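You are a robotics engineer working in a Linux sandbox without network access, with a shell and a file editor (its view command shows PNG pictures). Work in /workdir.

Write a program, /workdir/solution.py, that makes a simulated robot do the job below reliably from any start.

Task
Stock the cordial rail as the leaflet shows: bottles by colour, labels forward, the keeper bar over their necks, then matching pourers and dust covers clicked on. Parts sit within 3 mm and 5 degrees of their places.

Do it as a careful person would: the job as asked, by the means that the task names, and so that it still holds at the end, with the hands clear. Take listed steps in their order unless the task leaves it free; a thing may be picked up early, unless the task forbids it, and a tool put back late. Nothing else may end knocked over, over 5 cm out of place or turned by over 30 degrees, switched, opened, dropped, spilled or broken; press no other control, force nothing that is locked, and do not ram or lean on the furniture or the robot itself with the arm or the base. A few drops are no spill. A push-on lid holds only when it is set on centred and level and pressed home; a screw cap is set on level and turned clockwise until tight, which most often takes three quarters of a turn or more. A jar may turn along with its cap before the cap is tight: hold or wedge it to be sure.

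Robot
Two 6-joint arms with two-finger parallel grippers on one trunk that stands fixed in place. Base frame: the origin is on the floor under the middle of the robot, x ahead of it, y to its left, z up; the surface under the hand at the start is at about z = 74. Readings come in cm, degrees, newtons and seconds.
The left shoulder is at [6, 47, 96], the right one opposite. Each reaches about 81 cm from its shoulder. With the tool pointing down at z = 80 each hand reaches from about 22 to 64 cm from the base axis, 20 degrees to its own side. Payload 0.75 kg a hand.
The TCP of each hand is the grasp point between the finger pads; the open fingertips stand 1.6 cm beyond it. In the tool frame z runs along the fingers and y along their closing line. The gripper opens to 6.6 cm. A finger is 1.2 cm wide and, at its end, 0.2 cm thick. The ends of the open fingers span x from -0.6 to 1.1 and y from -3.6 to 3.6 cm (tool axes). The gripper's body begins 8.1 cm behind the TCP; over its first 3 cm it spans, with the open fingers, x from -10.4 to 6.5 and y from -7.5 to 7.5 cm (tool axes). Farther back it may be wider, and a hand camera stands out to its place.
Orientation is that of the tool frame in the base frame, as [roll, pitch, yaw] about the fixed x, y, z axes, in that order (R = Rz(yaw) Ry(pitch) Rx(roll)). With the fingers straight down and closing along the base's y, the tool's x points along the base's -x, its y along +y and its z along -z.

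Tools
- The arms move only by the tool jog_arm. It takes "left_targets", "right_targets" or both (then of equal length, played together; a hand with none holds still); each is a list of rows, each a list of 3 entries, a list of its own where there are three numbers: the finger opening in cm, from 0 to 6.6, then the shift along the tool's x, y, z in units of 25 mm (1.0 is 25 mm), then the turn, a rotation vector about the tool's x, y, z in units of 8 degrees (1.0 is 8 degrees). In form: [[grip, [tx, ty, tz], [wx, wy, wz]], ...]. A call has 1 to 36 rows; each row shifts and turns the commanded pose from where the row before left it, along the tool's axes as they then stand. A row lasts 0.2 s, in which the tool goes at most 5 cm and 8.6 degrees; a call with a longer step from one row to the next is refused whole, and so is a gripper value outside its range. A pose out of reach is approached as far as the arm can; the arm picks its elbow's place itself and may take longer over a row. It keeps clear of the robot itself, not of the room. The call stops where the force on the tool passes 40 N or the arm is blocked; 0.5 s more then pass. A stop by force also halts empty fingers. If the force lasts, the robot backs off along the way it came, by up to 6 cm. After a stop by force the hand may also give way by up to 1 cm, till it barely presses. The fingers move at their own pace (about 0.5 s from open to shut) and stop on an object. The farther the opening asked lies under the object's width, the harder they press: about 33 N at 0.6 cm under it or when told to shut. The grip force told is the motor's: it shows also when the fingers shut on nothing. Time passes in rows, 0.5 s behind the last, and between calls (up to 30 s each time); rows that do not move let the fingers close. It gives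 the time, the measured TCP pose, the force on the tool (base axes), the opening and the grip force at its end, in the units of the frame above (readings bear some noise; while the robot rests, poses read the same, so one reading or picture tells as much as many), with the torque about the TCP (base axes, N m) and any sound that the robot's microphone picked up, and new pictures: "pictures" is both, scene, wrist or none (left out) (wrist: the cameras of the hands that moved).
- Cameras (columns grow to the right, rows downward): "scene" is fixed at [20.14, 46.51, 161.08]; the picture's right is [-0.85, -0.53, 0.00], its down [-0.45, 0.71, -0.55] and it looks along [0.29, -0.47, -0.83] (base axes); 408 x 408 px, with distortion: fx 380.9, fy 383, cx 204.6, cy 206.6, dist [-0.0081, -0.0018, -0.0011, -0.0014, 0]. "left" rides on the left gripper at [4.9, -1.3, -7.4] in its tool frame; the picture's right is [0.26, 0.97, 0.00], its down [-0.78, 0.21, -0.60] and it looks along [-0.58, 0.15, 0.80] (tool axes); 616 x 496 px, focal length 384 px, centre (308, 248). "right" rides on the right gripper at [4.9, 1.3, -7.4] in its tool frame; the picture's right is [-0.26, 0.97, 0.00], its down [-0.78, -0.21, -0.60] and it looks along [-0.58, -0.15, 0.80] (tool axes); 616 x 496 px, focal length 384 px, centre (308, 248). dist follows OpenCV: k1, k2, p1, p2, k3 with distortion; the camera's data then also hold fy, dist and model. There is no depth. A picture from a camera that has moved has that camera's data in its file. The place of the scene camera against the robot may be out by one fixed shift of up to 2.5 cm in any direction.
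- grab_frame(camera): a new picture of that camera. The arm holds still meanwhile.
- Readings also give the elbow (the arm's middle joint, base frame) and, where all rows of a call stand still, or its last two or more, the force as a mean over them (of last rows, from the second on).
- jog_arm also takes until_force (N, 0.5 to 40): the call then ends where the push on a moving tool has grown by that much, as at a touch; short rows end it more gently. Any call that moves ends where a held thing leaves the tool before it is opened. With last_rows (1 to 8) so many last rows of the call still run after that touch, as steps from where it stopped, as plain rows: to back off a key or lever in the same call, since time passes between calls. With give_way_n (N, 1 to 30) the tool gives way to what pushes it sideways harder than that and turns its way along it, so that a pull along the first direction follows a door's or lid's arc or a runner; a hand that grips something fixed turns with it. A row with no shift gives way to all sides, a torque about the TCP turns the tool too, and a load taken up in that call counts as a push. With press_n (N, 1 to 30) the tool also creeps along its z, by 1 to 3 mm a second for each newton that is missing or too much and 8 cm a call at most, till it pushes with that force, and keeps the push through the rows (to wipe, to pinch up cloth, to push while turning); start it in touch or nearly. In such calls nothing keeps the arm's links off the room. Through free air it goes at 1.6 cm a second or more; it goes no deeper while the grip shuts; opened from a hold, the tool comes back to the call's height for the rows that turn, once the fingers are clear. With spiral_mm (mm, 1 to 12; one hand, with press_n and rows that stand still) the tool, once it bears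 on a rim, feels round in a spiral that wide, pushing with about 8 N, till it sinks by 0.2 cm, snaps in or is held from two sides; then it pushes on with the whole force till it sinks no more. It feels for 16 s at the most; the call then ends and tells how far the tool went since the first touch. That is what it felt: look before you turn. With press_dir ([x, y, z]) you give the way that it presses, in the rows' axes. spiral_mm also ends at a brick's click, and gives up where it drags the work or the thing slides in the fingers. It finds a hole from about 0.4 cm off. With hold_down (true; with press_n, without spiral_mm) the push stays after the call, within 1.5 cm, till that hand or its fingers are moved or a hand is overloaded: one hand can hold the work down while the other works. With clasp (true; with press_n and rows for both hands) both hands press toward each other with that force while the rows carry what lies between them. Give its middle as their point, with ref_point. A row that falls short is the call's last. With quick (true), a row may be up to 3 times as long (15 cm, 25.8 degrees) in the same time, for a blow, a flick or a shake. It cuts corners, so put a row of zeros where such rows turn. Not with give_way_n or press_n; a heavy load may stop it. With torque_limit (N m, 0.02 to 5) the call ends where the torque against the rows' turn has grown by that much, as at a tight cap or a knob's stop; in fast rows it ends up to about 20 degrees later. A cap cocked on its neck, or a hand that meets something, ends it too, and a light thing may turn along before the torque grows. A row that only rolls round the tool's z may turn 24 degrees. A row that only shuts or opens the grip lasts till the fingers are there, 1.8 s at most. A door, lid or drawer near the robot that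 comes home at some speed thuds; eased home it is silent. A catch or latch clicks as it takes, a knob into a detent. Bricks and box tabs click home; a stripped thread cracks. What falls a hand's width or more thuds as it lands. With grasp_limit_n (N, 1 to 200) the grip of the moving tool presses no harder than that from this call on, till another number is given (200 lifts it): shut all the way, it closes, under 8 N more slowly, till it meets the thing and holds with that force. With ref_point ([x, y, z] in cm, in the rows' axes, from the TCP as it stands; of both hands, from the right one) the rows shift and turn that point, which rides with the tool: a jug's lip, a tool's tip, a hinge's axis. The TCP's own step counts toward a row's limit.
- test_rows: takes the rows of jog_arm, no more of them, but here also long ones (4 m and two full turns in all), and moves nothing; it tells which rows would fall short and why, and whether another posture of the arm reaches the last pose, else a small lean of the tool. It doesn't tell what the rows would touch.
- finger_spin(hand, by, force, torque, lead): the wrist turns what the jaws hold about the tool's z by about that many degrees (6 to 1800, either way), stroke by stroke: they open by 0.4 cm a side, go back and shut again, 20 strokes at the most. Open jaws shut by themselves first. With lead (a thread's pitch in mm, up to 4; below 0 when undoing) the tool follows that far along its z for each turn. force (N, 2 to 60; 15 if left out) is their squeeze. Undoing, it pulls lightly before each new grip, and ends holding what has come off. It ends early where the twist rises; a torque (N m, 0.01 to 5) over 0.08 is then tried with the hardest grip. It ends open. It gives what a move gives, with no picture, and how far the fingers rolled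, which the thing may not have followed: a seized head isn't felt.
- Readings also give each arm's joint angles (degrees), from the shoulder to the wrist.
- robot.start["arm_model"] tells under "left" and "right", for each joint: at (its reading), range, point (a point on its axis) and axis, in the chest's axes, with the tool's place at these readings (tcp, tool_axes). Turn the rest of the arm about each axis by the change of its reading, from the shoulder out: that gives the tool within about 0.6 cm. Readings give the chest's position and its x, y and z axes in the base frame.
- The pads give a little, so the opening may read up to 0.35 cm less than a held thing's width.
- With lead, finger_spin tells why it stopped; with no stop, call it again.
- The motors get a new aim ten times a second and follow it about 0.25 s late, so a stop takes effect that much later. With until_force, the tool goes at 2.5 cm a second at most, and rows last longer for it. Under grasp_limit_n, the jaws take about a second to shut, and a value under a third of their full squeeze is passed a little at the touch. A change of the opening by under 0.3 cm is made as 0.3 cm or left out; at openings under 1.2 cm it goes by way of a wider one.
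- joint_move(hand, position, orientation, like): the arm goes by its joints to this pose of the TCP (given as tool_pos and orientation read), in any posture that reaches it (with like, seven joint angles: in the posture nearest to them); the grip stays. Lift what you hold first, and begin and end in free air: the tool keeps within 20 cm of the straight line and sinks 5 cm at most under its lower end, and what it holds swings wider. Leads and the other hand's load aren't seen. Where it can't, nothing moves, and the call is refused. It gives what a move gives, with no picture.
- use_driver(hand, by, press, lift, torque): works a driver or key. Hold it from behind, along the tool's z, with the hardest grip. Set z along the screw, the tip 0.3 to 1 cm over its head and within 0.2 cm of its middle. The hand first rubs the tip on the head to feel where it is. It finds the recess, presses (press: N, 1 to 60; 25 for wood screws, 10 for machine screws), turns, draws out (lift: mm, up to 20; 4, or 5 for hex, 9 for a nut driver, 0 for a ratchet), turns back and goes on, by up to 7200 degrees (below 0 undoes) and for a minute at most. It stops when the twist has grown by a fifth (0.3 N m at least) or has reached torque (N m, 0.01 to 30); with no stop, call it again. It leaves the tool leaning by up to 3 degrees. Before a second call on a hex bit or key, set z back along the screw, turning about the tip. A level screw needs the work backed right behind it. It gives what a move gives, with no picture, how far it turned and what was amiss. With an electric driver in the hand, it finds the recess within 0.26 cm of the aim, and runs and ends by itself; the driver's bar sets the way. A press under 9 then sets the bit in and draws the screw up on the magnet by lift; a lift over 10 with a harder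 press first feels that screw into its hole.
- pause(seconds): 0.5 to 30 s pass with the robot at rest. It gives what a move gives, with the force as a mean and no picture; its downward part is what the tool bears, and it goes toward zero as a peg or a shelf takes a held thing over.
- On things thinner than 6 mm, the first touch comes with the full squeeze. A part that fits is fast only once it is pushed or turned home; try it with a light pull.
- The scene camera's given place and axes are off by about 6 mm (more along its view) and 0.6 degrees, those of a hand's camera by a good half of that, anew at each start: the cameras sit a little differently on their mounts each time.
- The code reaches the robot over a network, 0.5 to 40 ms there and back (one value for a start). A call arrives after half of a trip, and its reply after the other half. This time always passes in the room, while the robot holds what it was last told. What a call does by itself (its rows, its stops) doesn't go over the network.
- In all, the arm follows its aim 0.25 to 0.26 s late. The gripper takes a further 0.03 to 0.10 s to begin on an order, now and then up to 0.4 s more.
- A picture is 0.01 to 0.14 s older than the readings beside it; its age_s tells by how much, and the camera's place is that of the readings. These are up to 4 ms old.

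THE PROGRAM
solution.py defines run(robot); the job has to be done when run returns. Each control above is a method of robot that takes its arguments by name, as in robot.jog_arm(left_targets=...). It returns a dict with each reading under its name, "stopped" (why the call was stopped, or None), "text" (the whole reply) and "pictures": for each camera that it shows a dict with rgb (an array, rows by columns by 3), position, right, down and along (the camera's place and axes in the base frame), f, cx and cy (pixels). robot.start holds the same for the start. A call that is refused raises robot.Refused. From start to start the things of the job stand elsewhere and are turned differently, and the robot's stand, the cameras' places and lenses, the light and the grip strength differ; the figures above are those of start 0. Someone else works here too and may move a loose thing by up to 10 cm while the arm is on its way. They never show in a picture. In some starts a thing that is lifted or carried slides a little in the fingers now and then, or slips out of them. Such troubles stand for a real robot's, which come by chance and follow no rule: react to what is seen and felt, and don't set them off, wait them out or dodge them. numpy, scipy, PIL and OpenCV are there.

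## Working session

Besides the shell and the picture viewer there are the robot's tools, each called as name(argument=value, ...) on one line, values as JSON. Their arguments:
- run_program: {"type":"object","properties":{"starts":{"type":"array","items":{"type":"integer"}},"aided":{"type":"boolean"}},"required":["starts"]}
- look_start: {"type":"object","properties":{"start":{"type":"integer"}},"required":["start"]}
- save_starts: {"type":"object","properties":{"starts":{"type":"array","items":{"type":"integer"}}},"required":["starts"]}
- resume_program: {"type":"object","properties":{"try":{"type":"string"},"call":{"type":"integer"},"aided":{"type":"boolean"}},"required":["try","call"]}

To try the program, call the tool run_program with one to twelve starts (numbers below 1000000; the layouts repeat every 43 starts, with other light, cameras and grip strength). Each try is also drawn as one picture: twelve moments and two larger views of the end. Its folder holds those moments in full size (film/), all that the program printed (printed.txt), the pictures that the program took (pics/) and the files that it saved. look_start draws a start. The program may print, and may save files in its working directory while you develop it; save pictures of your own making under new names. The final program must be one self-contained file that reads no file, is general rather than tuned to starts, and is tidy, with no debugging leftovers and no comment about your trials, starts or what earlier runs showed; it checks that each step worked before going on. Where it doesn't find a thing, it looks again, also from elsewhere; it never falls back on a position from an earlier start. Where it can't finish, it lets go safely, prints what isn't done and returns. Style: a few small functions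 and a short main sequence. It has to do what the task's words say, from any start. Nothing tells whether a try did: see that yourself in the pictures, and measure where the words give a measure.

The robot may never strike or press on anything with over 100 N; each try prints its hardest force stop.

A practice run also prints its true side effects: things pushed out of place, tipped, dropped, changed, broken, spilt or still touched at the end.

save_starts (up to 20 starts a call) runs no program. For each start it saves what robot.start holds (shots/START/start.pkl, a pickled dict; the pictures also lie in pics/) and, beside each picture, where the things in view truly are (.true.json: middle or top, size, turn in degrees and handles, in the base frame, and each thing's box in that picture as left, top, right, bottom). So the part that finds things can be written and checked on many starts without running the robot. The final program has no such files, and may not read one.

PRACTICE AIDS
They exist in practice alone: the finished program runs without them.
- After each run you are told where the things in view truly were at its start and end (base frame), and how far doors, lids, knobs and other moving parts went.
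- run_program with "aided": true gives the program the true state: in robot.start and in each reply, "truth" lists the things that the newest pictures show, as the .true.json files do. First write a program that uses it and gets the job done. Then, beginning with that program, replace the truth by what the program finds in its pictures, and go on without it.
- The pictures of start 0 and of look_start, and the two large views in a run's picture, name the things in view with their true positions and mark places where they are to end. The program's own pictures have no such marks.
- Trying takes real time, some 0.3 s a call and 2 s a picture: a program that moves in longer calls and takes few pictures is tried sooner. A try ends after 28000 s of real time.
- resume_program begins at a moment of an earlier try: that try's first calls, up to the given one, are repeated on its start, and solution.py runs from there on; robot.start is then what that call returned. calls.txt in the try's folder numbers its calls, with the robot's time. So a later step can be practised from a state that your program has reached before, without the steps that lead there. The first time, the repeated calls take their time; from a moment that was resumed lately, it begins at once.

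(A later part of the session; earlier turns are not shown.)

View /tmp/ov.png

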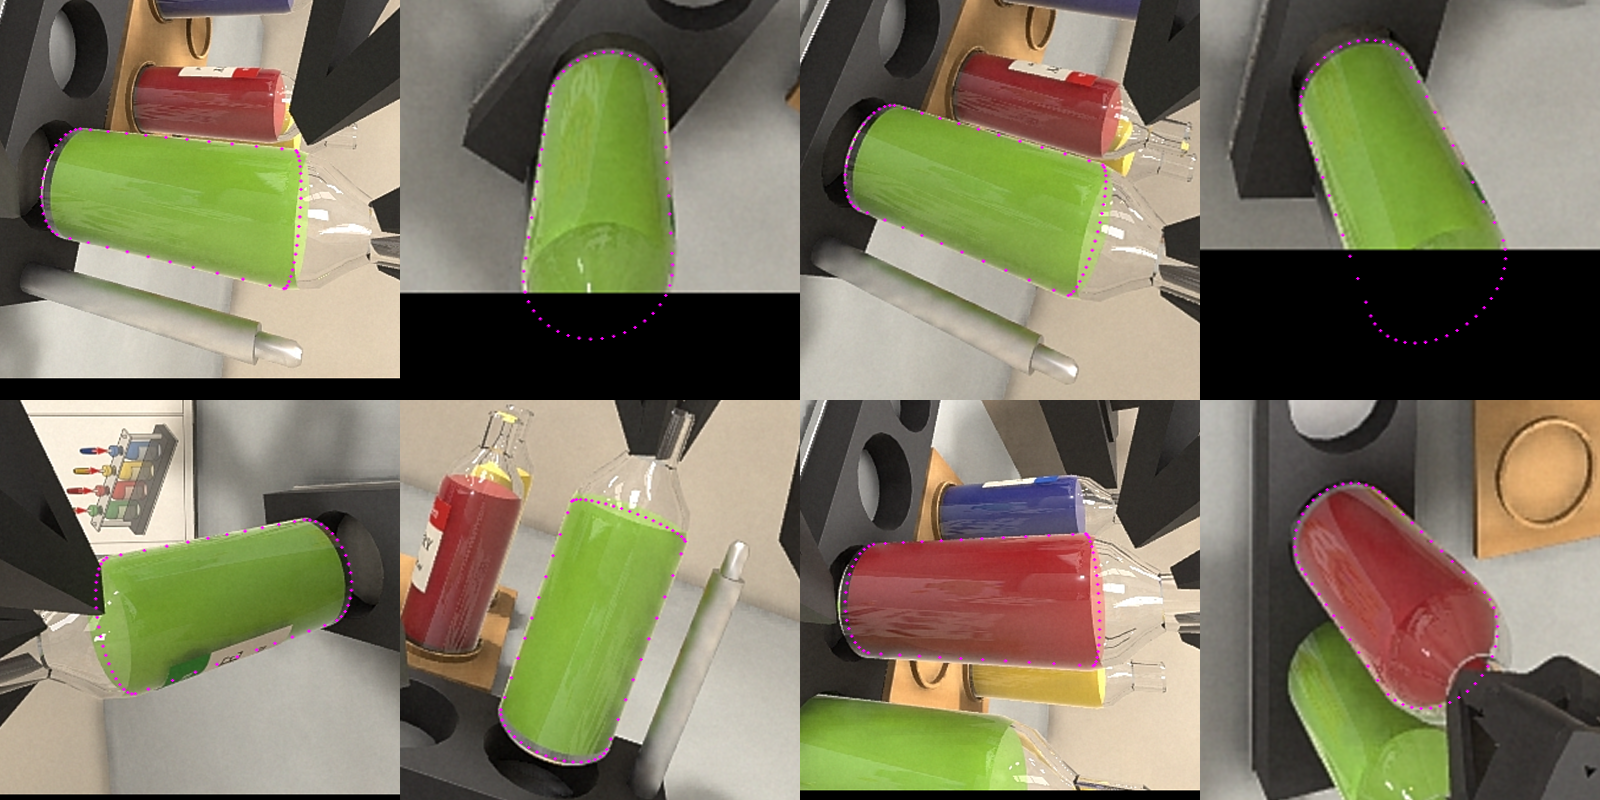

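```bash
cd /workdir; ls; ls sol dev; wc -l sol/*.py; cat sol/a_*.py sol/b_*.py
```

```text
__pycache__
dev
pics
runs
shots
sol
sol_bak1
solution.py
start0
tmp
dev:
an1.py
cal1.py
cal2.py
cal3.py
cal4.py
cal5.py
cal6.py
cal7.py
calls.py
common.py
ex_base.py
fing.py
fr.py
fr2.py
fr3.py
kin.py
layout.py
lg.sh
log.py
mk.sh
mock.py
off.py
old
ov.py
prof.py
t_b1.py
t_b2.py
t_c1.py
t_c2.py
t_c3.py
t_cal.py
t_d1.py
t_e1.py
t_full.py
t_give.py
t_l1.py
t_servo.py
t_servo2.py
t_servo3.py
t_survey.py
trace.py
trk.py
wrap.py

sol:
a_geo.py
b_see.py
c_things.py
d_arm.py
e_bench.py
f_plan.py
g_act.py
  212 sol/a_geo.py
  188 sol/b_see.py
  342 sol/c_things.py
  311 sol/d_arm.py
  282 sol/e_bench.py
  156 sol/f_plan.py
  268 sol/g_act.py
 1759 total
"""Stock the cordial rail: bottles, keeper bar, pourers, dust covers. Units: cm, degrees, newtons."""
from collections import namedtuple
from contextlib import suppress

import cv2
import numpy as np
from scipy.ndimage import map_coordinates
from scipy.spatial import ConvexHull
from scipy.spatial.transform import Rotation

inv, norm = np.linalg.inv, np.linalg.norm
UP = np.array([0., 0., 1.])
TABLE = 74.
rng = np.random.default_rng(0)


class Failed(Exception):
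    """A step did not work; the message says which."""


# ---------------------------------------------------------------- geometry

def turn(axis, angle):
    """Poses (4 x 4) turned about a coordinate axis; angle may be an array."""
    a = np.radians(angle)
    M = np.tile(np.eye(4), np.shape(a) + (1, 1))
    i, j = (axis + 1) % 3, (axis + 2) % 3
    M[..., i, i] = M[..., j, j] = np.cos(a)
    M[..., j, i] = np.sin(a)
    M[..., i, j] = -np.sin(a)
    return M


def shift(x=0., y=0., z=0.):
    """Shifted poses; x, y and z may be arrays."""
    xyz = np.stack(np.broadcast_arrays(x, y, z), -1)
    M = np.tile(np.eye(4), xyz.shape[:-1] + (1, 1))
    M[..., :3, 3] = xyz
    return M


def twist(v):
    """The pose of a rotation vector followed by a shift."""
    M = shift(*v[3:6])
    M[:3, :3] = cv2.Rodrigues(np.radians(np.array(v[:3], float)))[0]
    return M


def untwist(M):
    return np.concatenate([Rotation.from_matrix(M[..., :3, :3]).as_rotvec(degrees=True), M[..., :3, 3]], -1)


def apply(M, points):
    return points @ np.swapaxes(M[..., :3, :3], -1, -2) + M[..., None, :3, 3]


def tool_pose(point, heading=0., tilt=0., roll=0.):
    """The tool at a point, its fingers leaning from straight down toward a heading."""
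    return shift(*point) @ turn(2, heading) @ turn(1, 180 - tilt) @ turn(2, roll)


def levelled(M):
    """The pose on the table that lies under M."""
    return shift(*M[:2, 3], TABLE) @ turn(2, untwist(M)[2])


def blend(A, B, t):
    """The pose part way along the straight line from A to B."""
    return A @ twist(untwist(inv(A) @ B) * t)


def jacobian(f, x, h=1e-3):
    r = f(x)
    return r, np.array([(f(x + h * e) - r) / h for e in np.eye(len(x))]).T


def wrap(angle):
    return (angle + 180) % 360 - 180


# -------------------------------------------------------------- kinematics

UPPER, FORE, HAND = (5.955, 0, 30.), 30., 19.98
LOW, HIGH = np.array([-170, -95, 24, -168, 14, -168]), np.array([170, 66, 160, 168, 120, 168])


def shoulder(side):
    """side is -1 for the left arm and 1 for the right."""
    return np.array([6., -47. * side, 96.])


def links(side, q):
    """The poses of elbow, wrist and tool at these joint angles."""
    q = np.moveaxis(q, -1, 0)
    elbow = shift(*shoulder(side)) @ turn(2, side * q[0]) @ turn(1, q[1]) @ shift(*UPPER)
    wrist = elbow @ turn(1, q[2]) @ shift(z=FORE)
    return elbow, wrist, wrist @ turn(2, side * q[3]) @ turn(1, q[4]) @ turn(2, side * q[5]) @ shift(z=HAND)


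def forward(side, q):
    return links(side, q)[2]


def inverse(side, M):
    """Joint angles for tool poses, with the elbow up; NaN where a pose is out of reach."""
    x, y, z = np.moveaxis(M[..., :3, 3] - HAND * M[..., :3, 2] - shoulder(side), -1, 0)
    a, crank, d = norm(UPPER), np.arctan2(UPPER[0], UPPER[2]), np.sqrt(x * x + y * y + z * z)
    with np.errstate(invalid='ignore'):
        q3 = np.degrees(np.arccos((d * d - a * a - FORE ** 2) / (2 * a * FORE)) + crank)
        q2 = np.degrees(np.arctan2(np.hypot(x, y), z) - np.arccos((d * d + a * a - FORE ** 2) / (2 * a * d)) - crank)
    q1 = np.degrees(np.arctan2(y, x))
    W = turn(1, -q2 - q3) @ turn(2, -q1) @ M
    q4, q5, q6 = np.degrees([np.arctan2(W[..., 1, 2], W[..., 0, 2]), np.arccos(np.clip(W[..., 2, 2], -1, 1)),
                             np.arctan2(W[..., 2, 1], -W[..., 2, 0])])
    return np.stack([side * q1, q2, q3, side * q4, q5, side * q6], -1)


# ------------------------------------------------------------------ solids

class Solid:
    """A convex body, as its bounding planes and a ball around it."""

    def __init__(self, planes, centre, radius):
        self.planes, self.centre, self.radius = planes, centre, radius

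    def at(self, M):
        return Solid(self.planes @ inv(M), M[:3, :3] @ self.centre + M[:3, 3], self.radius)

    def distance(self, points):
        planes = self.planes.astype(np.float32)
        heights = planes[:, :3] @ points.reshape(-1, 3).T
        heights += planes[:, 3:]
        return heights.max(0).reshape(points.shape[:-1])

    def hides(self, points, eye):
        """Which points cannot be seen from the eye; the last 2 mm of a ray do not count."""
        a = points @ self.planes[:, :3].T + self.planes[:, 3]
        b = self.planes[:, :3] @ eye + self.planes[:, 3]
        t = a / (a - b + 1e-12)
        enter, leave = np.where(a > b, t, -np.inf).max(-1), np.where(a <= b, t, np.inf).min(-1)
        return (np.maximum(enter, .2 / norm(points - eye, axis=-1)) < np.minimum(leave, 1))


def hull(points):
    points = np.array(points, float)
    centre = (points.min(0) + points.max(0)) / 2
    planes = ConvexHull(points).equations
    _, first = np.unique(planes.round(4), axis=0, return_index=True)
    return Solid(planes[first], centre, norm(points - centre, axis=1).max())


def grid(xs, ys, zs):
    return np.array([[x, y, z] for x in xs for y in ys for z in zs], float)


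def box(xs, ys, zs):
    return hull(grid(xs, ys, zs))


def rings(profile, x=0., y=0., n=10):
    """Points on the circles (radius, height) round an upright axis."""
    a = np.arange(n) * 2 * np.pi / n
    return np.vstack([np.c_[x + r * np.cos(a), y + r * np.sin(a), np.full(n, z)] for r, z in profile])


def post(radius, low, high, x=0., y=0.):
    return hull(rings([(radius, low), (radius, high)], x, y))


def clearance(poses, points, solids, least):
    """Lowers least to the distance from the points, moved to each of the poses, to the solids."""
    middle = points.mean(0)
    middles, radius = apply(poses, middle[None])[:, 0].astype(np.float32), norm(points - middle, axis=1).max()
    least = np.where(np.isnan(middles[:, 0]), -np.inf, least)
    rows, points = poses[:, :3].astype(np.float32), np.c_[points, np.ones(len(points))].astype(np.float32)
    centres = np.array([solid.centre for solid in solids]).reshape(-1, 3)
    outside = np.maximum(np.nanmin(middles, 0, initial=1e3) - centres, centres - np.nanmax(middles, 0, initial=-1e3))
    for solid, gap in zip(solids, norm(outside.clip(0), axis=1) - radius - least.max(initial=0)):
        near = gap < solid.radius and (solid.distance(middles) < radius + least) & (least > -1)
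        if np.any(near):
            least[near] = np.minimum(least[near], solid.distance(points @ np.swapaxes(rows[near], 1, 2)).min(1))
    return least


def finger(side, zs, n=3):
    """Points on the outline of one shut finger at some depths along the tool."""
    points = []
    for z in zs:
        t = min(1., (1.66 - z) / 7.2)
        points.append(grid(np.linspace(-.25 - 2.55 * t, .9 + 1.9 * t, n), side * np.array([0, .24 + 2.1 * t]), [z]))
    return np.vstack(points)


BODY = [np.vstack([grid(np.linspace(-2.3, 2.3, n), np.linspace(-7.3, 7.3, 3 * n), [z]) for n, z in ((4, -7.5), (2, -10.8))]),
        grid([3.8, 6.5], [-2.3, 0, 2.3], [-7.3, -10]),
        grid([-10.9, -8.5, -6], [-2.4, 0, 2.4], [-10.5, -14.2]),
        rings([(3.2, -13), (3.2, -16), (4, -19), (4, -22)], n=6)]
BODY_SOLIDS, FINGER_SOLIDS = [hull(points) for points in BODY], [hull(finger(s, [1.66, -5.5, -8.1])) for s in (-1, 1)]
HAND_POINTS = ([(finger(s, [1.66, 1.25, .8, .3, -.2, -.8, -1.4], 4), s, 0) for s in (-1, 1)] +
               [(finger(s, [-2.2, -3.2, -4.3, -5.5, -6.8], 5), s, .3) for s in (-1, 1)] +
               [(points, 0, .8) for points in BODY])


def hand_solids(opening):
    return [solid.at(shift(y=s * opening / 2)) for s, solid in zip((-1, 1), FINGER_SOLIDS)] + BODY_SOLIDS


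def hand_room(tools, opening, solids, least=2.5):
    """The clearance of a hand at each pose, if under least; its coarser parts count as a little larger than they are."""
    for points, s, extra in HAND_POINTS:
        least = clearance(tools @ shift(y=s * opening / 2), points, solids, least + extra) - extra
    return least

# ------------------------------------------------------------- edge fitting
# An outline is an array with a row for each point: place, tangent, outward direction, and the
# weights on red, green and blue that are greater inside the edge than outside (all 0: any step).

FOCAL, CENTRE, SIZE = 384., np.array([308., 248.]), np.array([616, 496])
DARK, ANY, WARM = np.full(3, -1 / 3), np.zeros(3), np.array([.6, 0, -.6])
SHADES = dict(red=(-20, 14, .36), yellow=(41, 66, .58), green=(75, 150, .33), blue=(200, 260, .28), wood=(18, 66, .25))
CELL = .5
GROUND = grid(np.arange(22, 78, CELL), np.arange(-50, 50, CELL), [TABLE]).reshape(112, 200, 3)


def outline(places, tangents, outward, weights):
    return np.hstack(np.broadcast_arrays(places, tangents, outward, weights))


def line(a, b, outward, weights, n):
    a, b = np.array(a, float), np.array(b, float)
    return outline(a + np.outer((np.arange(n) + .5) / n, b - a), (b - a) / norm(b - a), outward, weights)


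def circle(centre, radius, sense, weights, n):
    a = (np.arange(n) + .5) * 2 * np.pi / n
    out = np.c_[np.cos(a), np.sin(a), 0 * a]
    return outline(centre + radius * out, np.cross(UP, out), sense * out, weights)


def turned(profile, eye, weights, n=40, pitch=.15):
    """The silhouette of a convex turned body; its profile runs from the bottom rim to the top rim."""
    P = np.array([(0, profile[0][1]), *profile, (0, profile[-1][1])], float)
    normals = np.diff(P, axis=0)[:, ::-1] * [1, -1]
    normals /= norm(normals, axis=1)[:, None]
    across, bearing, rows = np.hypot(*eye[:2]), np.arctan2(eye[1], eye[0]), []
    for (r, z), below, above in zip(P[1:-1], normals, normals[1:]):
        rim = circle([0, 0, z], r, 1, weights, n)
        faces = [np.c_[f[0] * rim[:, 6:8], np.full(n, f[1])] for f in (below, above)]
        shown = [(f * (eye - rim[:, :3])).sum(1) > 0 for f in faces]
        rim[:, 6:9] = faces[0] + faces[1]
        rows.append(rim[shown[0] != shown[1]])
    for (r0, z0), (r1, z1), f in zip(P[1:-2], P[2:-1], normals[1:]):
        c = (r0 - f[1] / f[0] * (eye[2] - z0)) / (across + 1e-9)
        for a in bearing + np.array([-1, 1]) * np.arccos(c) if abs(c) < 1 else []:
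            out = np.array([np.cos(a), np.sin(a), 0])
            rows.append(line(r0 * out + z0 * UP, r1 * out + z1 * UP, out, weights, int(abs(z1 - z0) / pitch) + 1))
    return np.vstack(rows)


def moved(M, E):
    return np.c_[apply(M, E[:, :3]), E[:, 3:6] @ M[:3, :3].T, E[:, 6:9] @ M[:3, :3].T, E[:, 9:]]


def project(M, points):
    P = apply(M, points)
    return P[..., :2] / np.maximum(P[..., 2:], 1e-3) * FOCAL + CENTRE


def sample(image, u):
    """The image at the points u, with NaN outside of it."""
    return np.stack([map_coordinates(image[..., c], [u[..., 1], u[..., 0]], order=1, cval=np.nan)
                     for c in range(image.shape[2])], -1)


def find_steps(image, u, normals, weights, reach):
    """How far along each normal the best fitting step in the image lies, and whether there is one."""
    s = np.arange(-reach - 1, reach + 1.01, .5)
    values = sample(image, u[:, None] + normals[:, None] * s[:, None])
    steps, s, i = values[:, :-2] - values[:, 2:], s[1:-1], np.arange(len(u))
    g = np.where(weights.any(1)[:, None], (steps * weights[:, None]).sum(2), norm(steps, axis=2) / 1.7)
    g = np.nan_to_num(g, nan=-1)
    k = np.clip(np.argmax(np.minimum(g, 20 + g / 4) * (1 - .5 * abs(s) / (reach + 1)), 1), 2, len(s) - 3)
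    around = np.arange(-2, 3)
    w = np.clip(g[i[:, None], k[:, None] + around] - .3 * g[i, k][:, None], 0, None)
    d = s[k] + .5 * (w @ around) / (w.sum(1) + 1e-9)
    return d, (g[i, k] > 4) & (abs(d) < reach)


def shades(image):
    """For each shade where the picture has it, once its colour cast is taken out."""
    top, low = image.max(2), image.min(2)
    greys = np.vstack([image[(top > 90) & (top < 250) & (low > .75 * top)], np.ones(3)])
    grey = np.median(greys, 0).astype(np.float32)
    hue, purity, value = cv2.split(cv2.cvtColor(image * (grey.mean() / grey), cv2.COLOR_RGB2HSV))
    masks = {name: ((hue - a) % 360 < b - a) & (purity > least) & (value > 35) for name, (a, b, least) in SHADES.items()}
    masks['dark'] = (value < .45 * grey.mean()) & (purity < .4)
    return {name: cv2.morphologyEx(mask.astype(np.uint8), cv2.MORPH_CLOSE, np.ones((7, 7))) for name, mask in masks.items()}


class View:
    """A picture of a hand's camera, with the arm's state and the solids that block the sight in it."""

    def __init__(self, arm, rgb, blockers=()):
        self.arm, self.q, self.fix = arm, arm.q, np.eye(4)
        self.image = cv2.GaussianBlur(rgb.astype(np.float32), (0, 0), .6)
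        self.shades = shades(self.image)
        self.fingers, self.blockers = hand_solids(arm.width - .1)[:2], list(blockers)

    @property
    def tool(self):
        return self.fix @ self.arm.pose_at(self.q)

    @property
    def camera(self):
        return self.tool @ self.arm.mount

    def sees(self, points, blockers=()):
        tool = self.tool
        return visible(tool @ self.arm.mount, points, [f.at(tool) for f in self.fingers] + self.blockers + list(blockers))

    def has(self, shade, points):
        u = np.clip(project(inv(self.camera), points).round(), 0, SIZE - 1).astype(int)
        return self.shades[shade][u[..., 1], u[..., 0]]

    def ground(self, image, z):
        """An image of this view laid onto a level plane, on the cells of GROUND; NaN where it is not seen."""
        points = GROUND.reshape(-1, 3) + z * UP
        values = sample(image[..., None].astype(np.float32), project(inv(self.camera), points))[:, 0]
        return np.where(self.sees(points), values, np.nan).reshape(GROUND.shape[:2])


def visible(camera, points, solids):
    """Which points a camera has in its picture, with none of the solids before them."""
    eye = camera[:3, 3]
    seen = (abs(project(inv(camera), points) - CENTRE) < SIZE / 2 - 4).all(1)
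    if seen.any():
        middle = points[seen].mean(0)
        ray, radius = middle - eye, norm(points[seen] - middle, axis=1).max()
        for solid in solids:
            t = np.clip((solid.centre - eye) @ ray / (ray @ ray), 0, 1)
            if norm(eye + t * ray - solid.centre) < solid.radius + radius:
                seen[seen] = ~solid.hides(points[seen], eye)
    return seen


class Fit:
    """Moves a pose till the outline that edges(eye) gives lies on the steps in the views.

    spread tells how far the pose may be off, as a turn and a shift along the axes of frame (else its own).
    """

    def __init__(self, views, edges, pose, spread, reach=16, blockers=(), frame=None):
        self.pose, self.bias = pose, 0.
        F = np.eye(4) if frame is None else inv(pose) @ frame
        A = jacobian(lambda v: np.r_[untwist(inv(F) @ twist(v) @ F), v[6]], np.zeros(7))[1]
        prior = A.T @ np.diag(np.r_[spread, .3] ** -2.) @ A
        for r in [r for r in (40, 30, 22, 16, 11, 7, 5, 3, 2, 2) if r <= reach]:
            found = [self.match(view, edges, r, blockers) for view in views]
            for _ in range(3):
                J, miss, ok = (np.concatenate(a) for a in zip(*[self.linearise(*f) for f in found]))
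                w = ok / (1 + (4 * miss / r) ** 2) ** 2 / (r / 3) ** 2
                H = J.T @ (J * w[:, None])
                step = np.linalg.solve(H + prior, J.T @ (w * miss) + prior @ np.r_[untwist(inv(pose) @ self.pose), self.bias])
                self.pose, self.bias = self.pose @ twist(-step), self.bias - step[6]
        self.count = int((ok & (abs(miss) < 1.2)).sum())
        self.share = self.count / max(len(ok), 1)
        self.information = H[:6, :6] - np.outer(H[6, :6], H[6, :6]) / (H[6, 6] + prior[6, 6])

    def match(self, view, edges, reach, blockers):
        to_camera = inv(view.camera)
        M = to_camera @ self.pose
        E = edges(inv(M)[:3, 3])
        E = E[view.sees(apply(self.pose, E[:, :3]), blockers)]
        u = project(M, E[:, :3])
        along, out = (project(M, E[:, :3] + .01 * E[:, k:k + 3]) - u for k in (3, 6))
        n = along[:, ::-1] * [1, -1]
        n *= (np.sign((n * out).sum(1)) / (norm(n, axis=1) + 1e-12))[:, None]
        d, ok = find_steps(view.image, u, n, E[:, 9:], reach)
        return to_camera, E[:, :3], u + n * d[:, None], n, ok

    def linearise(self, to_camera, X, targets, n, ok):
        M = to_camera @ self.pose
        P = apply(M, X)
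        g = (np.c_[n, -(n * P[:, :2]).sum(1) / P[:, 2]] * FOCAL / P[:, 2:]) @ M[:3, :3]
        miss = ((project(M, X) - targets) * n).sum(1) + self.bias
        return np.c_[np.radians(np.cross(X, g)), g, np.ones(len(X))], miss, ok


def best_place(evidence, template, yaws):
    """The level pose at which template(x, y) agrees best with the evidence on the cells of GROUND."""
    r = np.arange(-20, 20.01, CELL)
    x, y = np.meshgrid(r, r, indexing='ij')
    places = []
    for yaw in yaws:
        c, s = np.cos(np.radians(yaw)), np.sin(np.radians(yaw))
        kernel = template(c * x + s * y, c * y - s * x).astype(np.float32)
        score = cv2.filter2D(np.nan_to_num(evidence).astype(np.float32), -1, kernel, borderType=cv2.BORDER_CONSTANT)
        places.append((score.max(), *GROUND.reshape(-1, 3)[score.argmax()], yaw))
    _, x, y, z, yaw = max(places)
    return shift(x, y, z) @ turn(2, yaw)
```

```bash
cd /workdir; cat sol/c_*.py
```

```text
# ------------------------------------------------------------------- things

SOCKETS = dict(green=-9.3, red=-3.1, yellow=3.1, blue=9.3)
HUES = dict(green=[-.5, .7, -.2], red=[.7, -.7, 0], yellow=[0, .6, -.6], blue=[-.6, 0, .6])
CREAM = dict(green=[.4, 0, .6], red=[0, .5, .5], yellow=[0, 0, 1], blue=[.5, .5, 0])
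POSTS = 13.7


def grasp_table(pose, width, cost, fitting):
    """Grasps: the tool's pose in a thing's frame, the width between the pads, a cost, and one more for fitting it so.

    Planning fills in the openings before and after the grasp, and the thing's pose in its seat, in its base's frame.
    """
    return np.rec.fromarrays([pose, width, cost, fitting, 0 * cost, 0 * cost, 0 * pose], dtype=[
        ('pose', float, (4, 4)), ('width', float), ('cost', float), ('fitting', float),
        ('opening', float), ('release', float), ('seat', float, (4, 4))])


class Thing:
    """Something made of convex pieces. Its pose, None till it is found, follows its carrier: a hand or its base.

    It belongs at the pose seat in the frame of base. It goes down into it by DEPTH, and is in once it is under HOME.
    There it may be turned and shifted by about PLAY, and sits right if it is within TOLERANCE.
    """
    level, spread, reach, SLANT, SWING, TALL = True, [.2, .2, 3, .5, .5, .05], 22, 68, 0, False

    def __init__(self, name, pieces, base=None, seat=None):
        self.name, self.local, self.carrier = name, None, None
        self.last = np.array([46, 38 if self.TALL else -22, TABLE])
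        self.base, self.seat = base, seat
        self.shape, self.points = [hull(piece) for piece in pieces], np.vstack(pieces)
        self.size = np.ptp(self.points, axis=0).max()
        self.outline = self.points[np.linspace(0, len(self.points) - 1, 20).astype(int)]

    @property
    def pose(self):
        return self.carrier.pose @ self.local if self.carrier else self.local

    def put(self, pose, carrier=None):
        self.last = self.last if self.pose is None else self.pose[:3, 3]
        self.local, self.carrier = inv(carrier.pose) @ pose if carrier else pose, carrier

    @property
    def miss(self):
        """How far it is turned and shifted from its seat."""
        return untwist(inv(self.base.pose @ self.seat) @ self.pose)

    def rides_on(self, thing):
        return self.carrier is thing or isinstance(self.carrier, Thing) and self.carrier.rides_on(thing)

    def solids(self):
        pose = self.pose
        return [] if pose is None else [solid.at(pose) for solid in self.shape]

    def is_seen(self, fit):
        return fit.count > 25 and fit.share > .55 if self.base else fit.count > 50 and fit.share > .72

    def lookalikes(self, pose):
        """Poses that are easily taken for each other."""
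        return [pose]

    def has_colour(self, pose, views, blockers):
        return True

    def marks(self):
        """Groups of points, one of which has to be seen to tell how it is turned."""
        return []


def slab_edges(eye, x, y, low, high, weights):
    """The silhouette of a block with half sizes x and y, seen from above."""
    rows = []
    for s in (-1, 1):
        a, b = (low if s * eye[1] > y else high), (low if s * eye[0] > x else high)
        rows += [line([-x, s * y, a], [x, s * y, a], [0, s, 0], weights, int(4 * x)),
                 line([s * x, -y, b], [s * x, y, b], [s, 0, 0], weights, int(4 * y))]
    return rows


class Rail(Thing):
    """Its front, with the coloured tags, is on its -y side."""
    TALL = True

    def __init__(self):
        posts = [rings([(.65, z) for z in np.arange(3, 13, 1.4)] + [(.4, 14.25)], x, n=6) for x in (-POSTS, POSTS)]
        super().__init__('rail', [grid([-14.9, 14.9], [-3.6, 3.6], [0, 3])] + posts)
        self.outline = grid(np.linspace(-15, 15, 9), [-3.4, 3.4], [3])

    def edges(self, eye):
        rows = []
        for x in SOCKETS.values():
            for z, other in ((3, .9), (.9, 3)):
                rim = circle([x, 0, z], 2.5, 1, -DARK, 40)
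                behind = rim[:, :3] + (eye - rim[:, :3]) * (other - z) / (eye[2] - z)
                rows.append(rim[norm(behind[:, :2] - [x, 0], axis=1) < 2.25])
        E = np.vstack(slab_edges(eye, 14.8, 3.4, 3, 3, DARK))
        return np.vstack(rows + [E[((eye - E[:, :3]) * E[:, 6:9]).sum(1) < -1]])

    def fittings(self, eye):
        """The outlines of its posts and, if they face the eye, of its tags."""
        rows = [moved(shift(x), turned([(.6, 3), (.6, 12.8)], eye - [x, 0, 0], ANY, 1, .6)) for x in (-POSTS, POSTS)]
        for colour, x in SOCKETS.items() if -eye[1] - 3.4 > .25 * norm(eye) else []:
            rows += [line([x + 2.75 * s, -3.42, 1.3], [x + 2.75 * s, -3.42, 2.6], [s, 0, 0], HUES[colour], 5) for s in (-1, 1)]
            rows += [line([x - 2.5, -3.42, z], [x + 2.5, -3.42, z], [0, 0, z - 2], HUES[colour], 6) for z in (1.12, 2.78)]
        return np.vstack(rows)

    def guesses(self, views, board):
        def template(x, y):
            block = (abs(x) < 14.8) & (abs(y) < 3.4)
            sockets = np.hypot(abs(abs(x) - 6.2) - 3.1, y) < 2.5
            return 2. * (block & ~sockets) - (~block & (abs(x) < 17) & (abs(y) < 6))
        greys = [view.ground(view.image.max(2), 3) for view in views]
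        dark = np.nansum([np.clip((.6 - grey / np.nanpercentile(grey, 70)) * 5, -1, 1) for grey in greys], 0)
        M = best_place(dark, template, range(0, 180, 3))
        return [M if self.pose is None or M[:3, 0] @ self.pose[:3, 0] > 0 else M @ turn(2, 180)]

    def front_votes(self, view):
        """Positive where the view shows the tags on the front or none on the back, negative the other way round."""
        votes = 0
        for sense, M in ((1, self.pose), (-1, self.pose @ turn(2, 180))):
            eye = (inv(M) @ view.camera)[:3, 3]
            for colour, x in SOCKETS.items():
                tag = apply(M, grid(x + np.linspace(-2, 2, 9), [-3.45], [1.2, 1.7, 2.2]))
                if -eye[1] - 3.4 > .25 * norm(eye) and view.sees(tag).all():
                    votes += sense * (2 if view.has(colour, tag).mean() > .2 else -1)
        return votes


class Board(Thing):
    """The board for the pourers (in a strip), the covers (on pegs) and the bar (on its +y side)."""
    HOLDERS, BAR = (-9, -3, 3, 9), shift(0, 6.5, 2)

    def __init__(self):
        pegs = [rings([(.3, .8), (.3, 1.4), (.3, 2)], x, -6.2, n=6) for x in self.HOLDERS]
        rests = [grid([x - .5, x + .5], [4.1, 8.9], [.8, 2.3]) for x in (-6.2, 6.2)]
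        super().__init__('board', [grid([-15, 15], [-9, 9], [0, .8]), grid([-12, 12], [-1.6, 1.6], [.8, 2.8])] + pegs + rests)
        self.outline = grid(np.linspace(-18, 18, 7), [-10, -3, 3, 9], [1])

    def edges(self, eye):
        """The plate's outline; till it is known which way round it lies, with that of the bar."""
        E = np.vstack(slab_edges(eye, 15, 9, 0, .8, WARM))
        bar = Bar.edges(eye - self.BAR[:3, 3]) + np.r_[self.BAR[:3, 3], np.zeros(6), -WARM]
        return np.vstack([E[E[:, 1] < 4], bar[:len(bar) * (self.pose is None)]])

    def guesses(self, views, board):
        def template(x, y):
            plate = (abs(x) < 15) & (abs(y) < 9)
            return 2. * (plate & (y < 4.6)) - (~plate & (abs(x) < 18) & (abs(y) < 12))
        wood = np.nansum([2 * view.ground(view.shades['wood'], .8) - 1 for view in views], 0)
        middles = (0, 180) if self.pose is None else [untwist(self.pose)[2]]
        poses = [best_place(wood, template, middle + np.arange(-90, 90, 4)) for middle in middles]
        return [M @ shift(y=y) for M in poses for y in (-1.4, -.7, 0, .7, 1.4)]

    def height_at(self, x, y):
        """The height of what a loose part lies on at these places."""
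        if self.pose is None:
            return TABLE + 0 * x
        P = apply(inv(self.pose), np.c_[x, y, 0 * x])
        return TABLE + .8 * ((abs(P[:, 0]) < 15) & (abs(P[:, 1]) < 9))


class Bar(Thing):
    DEPTH, HOME, WEIGHT, CLICKS, SLANT, SWING = 2.1, -.15, 1., False, 45, 4
    PLAY, TOLERANCE = [1.5, 1.5, 1, .3, .3, .4], [4, .9, 2, .35, .35, .25]
    HOLES = [(x, 1.25) for x in SOCKETS.values()] + [(-POSTS, .48), (POSTS, .48)]

    def __init__(self, rail):
        super().__init__('keeper bar', [grid(np.linspace(-14.7, 14.7, 21), [-1.9, 0, 1.9], [0, .5])], rail, shift(z=12.8))

    @staticmethod
    def edges(eye):
        z = .5 * (eye[2] > 0)
        E = np.vstack([circle([x, 0, z], r, -1, ANY, int(28 * r)) for x, r in Bar.HOLES])
        return np.vstack([E[((eye - E[:, :3]) * E[:, 6:9]).sum(1) < 0]] + slab_edges(eye, 14.7, 1.9, .5 - z, z, ANY))

    def guesses(self, views, board):
        return [board.pose @ board.BAR]

    def twins(self, n):
        return turn(2, 180 * rng.integers(2, size=n))

    def grasps(self, n):
        """Across its edges from above, or by its faces from the side."""
        x, lean, depth, flat = rng.uniform(-8, 8, n), rng.uniform(-70, 70, n), rng.choice([.6, .6, 1, 1.4], n), rng.random(n) < .4
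        edges = shift(x, 0, .25) @ turn(1, 180 - lean) @ self.twins(n) @ shift(-.3, 0, -depth)
        x = np.where(flat, 6.2 * rng.integers(-1, 2, n), x)
        faces = self.twins(n) @ shift(x, -.7, .25) @ turn(2, lean * .8) @ turn(0, -90) @ self.twins(n) @ shift(-.3)
        cost = (x / 6) ** 2 + (lean / 50) ** 2 + np.where(flat, 1.5, 5 * (depth - .6))
        return grasp_table(np.where(flat[:, None, None], faces, edges), np.where(flat, .5, 3.8), cost, cost)


class Turned(Thing):
    """A coloured thing that is round about its z axis, which starts at its foot.

    RESTS lists the ways it may rest: its tilt and the height of its coloured middle.
    HOLDER is the y and z of its foot in the board's holders.
    """
    spread, reach = [8, 8, .1, .5, .5, .5], 7

    def __init__(self, name, colour, profiles, painted, base, seat):
        super().__init__(f'{colour} {name}', [rings(profile) for profile in profiles], base, seat)
        self.colour, self.painted = colour, np.array(painted, float)

    def twins(self, n):
        """Random turns that leave it looking the same."""
        return turn(2, rng.uniform(0, 360, n))

    @staticmethod
    def across(height, lean, depth):
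        """Tool poses all round it that close across its axis; at lean 0 the fingers come from its top."""
        n = len(height)
        return (shift(z=height) @ turn(2, rng.uniform(0, 360, n)) @ turn(1, 180 - lean) @
                turn(2, 180 * rng.integers(2, size=n)) @ shift(-.3, 0, -depth))

    def paint(self):
        """The shades that show on it, each with points inside of it."""
        return [(self.colour, self.painted)]

    def has_colour(self, pose, views, blockers):
        points = apply(pose, self.painted)
        shown = np.concatenate([view.has(self.colour, points[view.sees(points, blockers)]) for view in views])
        return shown.sum() > max(.45 * len(shown), 3)

    def guesses(self, views, board):
        """Of many ways to rest where the pictures have its colour, some that fill that colour best."""
        poses = np.concatenate([self.resting(view, board, 12000 // len(views)) for view in views])
        score = np.zeros(len(poses))
        for shade, points in self.paint():
            points = apply(poses, points)
            for view in views:
                seen = view.sees(points.reshape(-1, 3)).reshape(points.shape[:2])
                score += (seen * (view.has(shade, points) - .6 * (shade == self.colour))).sum(1)
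        ends, chosen = apply(poses, self.points[[0, -1]] * UP), []
        while len(chosen) < 10 and len(poses) and score.max() > 0:
            best = score.argmax()
            chosen.append(poses[best])
            score[norm(ends - ends[best], axis=2).max(1) < 1.3] = 0
        return chosen + [board.pose @ shift(x, *self.HOLDER) for x in board.HOLDERS if self.HOLDER and board.pose is not None]

    def resting(self, view, board, n):
        """Random poses, standing or lying, whose coloured middle shows near that colour in a view."""
        pixels = np.argwhere(view.shades[self.colour])[:, ::-1]
        n = min(n, 10 * len(pixels))
        rays = np.c_[(pixels[rng.integers(max(len(pixels), 1), size=n)] - CENTRE) / FOCAL, np.ones(n)] @ view.camera[:3, :3].T
        tilt, height = np.array(self.RESTS)[rng.integers(len(self.RESTS), size=n)].T
        eye, z = view.camera[:3, 3], TABLE + height
        for _ in range(2):
            x, y, _ = (eye + rays * ((z - eye[2]) / rays[:, 2])[:, None]).T
            z = board.height_at(x, y) + height
        poses = shift(x, y, z) @ turn(2, rng.uniform(0, 360, n)) @ turn(1, tilt) @ shift(z=-self.painted[:, 2].mean())
        return poses[(rays[:, 2] < 0) & (x > 20) & (x < 75) & (y > -44) & (y < 70)]


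class Bottle(Turned):
    """Its label is on its -y side."""
    DEPTH, HOME, WEIGHT, CLICKS, TALL = 2.1, .4, 3., False, True
    PLAY, TOLERANCE = [1, 1, 5, .3, .3, .2], [3, 3, 2.5, .35, .35, .3]
    spread, reach, RESTS, HOLDER = [.3, .3, 10, .5, .5, .1], 16, [(0, 9.7)], None

    def __init__(self, colour, rail):
        body, neck = [(2.4, 0), (2.4, 3), (2.4, 6), (2.4, 9.4), (2, 10.6), (1, 11.8)], [(1, 11.8), (1, 14)]
        liquid = rings([(0.1, 9.4), (1.2, 9.4), (1.9, 9.4), (1.9, 7.5)])
        super().__init__('bottle', colour, [body, neck], liquid, rail, shift(SOCKETS[colour], 0, .9))

    def edges(self, eye):
        lip = [turned([(1, 13.77), (.9, 14)], eye, DARK), circle([0, 0, 14], .75, -1, DARK, 30)]
        body = turned([(2.4, .6), (2.4, 9.2)], eye, ANY, pitch=.3)
        return np.vstack(lip * bool(eye[2] - 14 > .55 * norm(eye[:2])) + [body[abs(body[:, 5]) > .5], self.label(eye)])

    def lookalikes(self, pose):
        return pose @ turn(2, np.arange(0, 360, 15))

    def twins(self, n):
        return shift(np.zeros(n))

    def grasps(self, n):
        lean = rng.uniform(0, 85, n)
        cost = (lean / 45) ** 2
        return grasp_table(self.across(np.full(n, 13.05), lean, np.interp(lean, [0, 60], [.55, .3])), np.full(n, 2.), cost, cost)

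    def marks(self):
        return [grid([2.5 * s], [-1.5, -1.1], [3.8, 5.2, 6.6]) for s in (-1, 1)]

    def label(self, eye):
        weights = CREAM[self.colour]
        rows = [circle([0, 0, z], 2.41, 1, weights, 72) for z in (3.3, 7.1)]
        rows[0][:, 6:9], rows[1][:, 6:9] = -UP, UP
        for s in (-1, 1):
            foot = 2.41 * np.array([s * .888, -.46, 0])
            rows.append(line(foot + 3.4 * UP, foot + 7 * UP, [s * .46, .888, 0], weights, 20))
        E = np.vstack(rows)
        facing = (E[:, :2] * (eye[:2] - E[:, :2])).sum(1) / 2.41 > .35 * norm(eye[:2] - E[:, :2], axis=1)
        return E[facing & (E[:, 1] < -1.1) & (norm(eye[:2]) > .25 * abs(eye[2] - 5) + 2.4)]


class Pourer(Turned):
    level, DEPTH, HOME, WEIGHT, CLICKS = False, 1.7, .7, .1, True
    PLUG, COLLAR, SPOUT = [(.52, 0), (.68, .3), (.68, 1.7)], [(1.36, 1.7), (1.36, 2.78), (1.25, 2.9)], [(.34, 2.9), (.23, 6.3)]
    RESTS, HOLDER = [(64, 1.47), (80, 1.45), (92, 1.37), (92, 1.37), (108, 1.45), (120, 1.6)], (0, 1.1)

    def __init__(self, bottle):
        painted = rings([(1.1, 1.95), (1.1, 2.65)], n=7)
        super().__init__('pourer', bottle.colour, [self.PLUG, self.COLLAR, self.SPOUT], painted, bottle, shift(z=12.3))

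    def grasps(self, n):
        """By the collar; to lift it, also by the plug or the spout."""
        piece, lean, depth = rng.choice(3, n, p=[.25, .5, .25]), rng.uniform(0, 150, n), rng.uniform(.3, 1.1, n)
        height = np.choose(piece, [rng.uniform(.4, .9, n), rng.uniform(2.2, 2.4, n), rng.uniform(4, 5.6, n)])
        width = np.choose(piece, [1.36, 2.72, .68 - .065 * (height - 2.9)])
        cost = np.choose(piece, [.5, 0, .7]) + (depth - .3) ** 2
        return grasp_table(self.across(height, lean, depth), width, cost, np.where(piece == 1, (lean / 70) ** 2, np.inf))

    def paint(self):
        return [(self.colour, self.painted), ('dark', rings([(.3, .3), (.4, .8)], n=3))]

    def edges(self, eye):
        plug, collar, spout = turned(self.PLUG, eye, DARK, 16), turned(self.COLLAR, eye, HUES[self.colour]), turned(self.SPOUT, eye, ANY, 8, .3)
        ends = np.vstack([plug[plug[:, 2] < 1.69], spout[spout[:, 2] > 2.91]])
        return np.vstack([collar[~self.shape[0].hides(collar[:, :3], eye)], ends[~self.shape[1].hides(ends[:, :3], eye)]])


class Cover(Turned):
    level, DEPTH, HOME, WEIGHT, CLICKS = False, 3.4, 1.2, 0., True
    PROFILE = [(.78, 0), (.62, 3.5), (.44, 4.15)]
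    RESTS, HOLDER = [(0, 2.3), (93, .68), (93, .68), (93, .68), (93, .68), (80, 1.1), (105, 1.1)], (-6.2, .8)

    def __init__(self, pourer):
        painted = rings([(.45, z) for z in (.4, 1.4, 2.4, 3.4)] + [(.15, 3.9)], n=4)
        super().__init__('dust cover', pourer.colour, [self.PROFILE], painted, pourer, shift(z=2.9))

    def edges(self, eye):
        return turned(self.PROFILE, eye, HUES[self.colour], 20)

    def lookalikes(self, pose):
        return [pose, pose @ shift(z=4.15) @ turn(1, 180)]

    def grasps(self, n):
        height, lean, depth = rng.uniform(.6, 3.4, n), rng.uniform(0, 150, n), rng.uniform(.3, 1.2, n)
        lowest = np.maximum(height - .6 - (1.66 - depth) * abs(np.cos(np.radians(lean))), 0)
        cost = .2 * (height - 2) ** 2 + (depth - .3) ** 2
        return grasp_table(self.across(height, lean, depth), 1.56 - .09 * lowest, cost, (lean / 70) ** 2)
```

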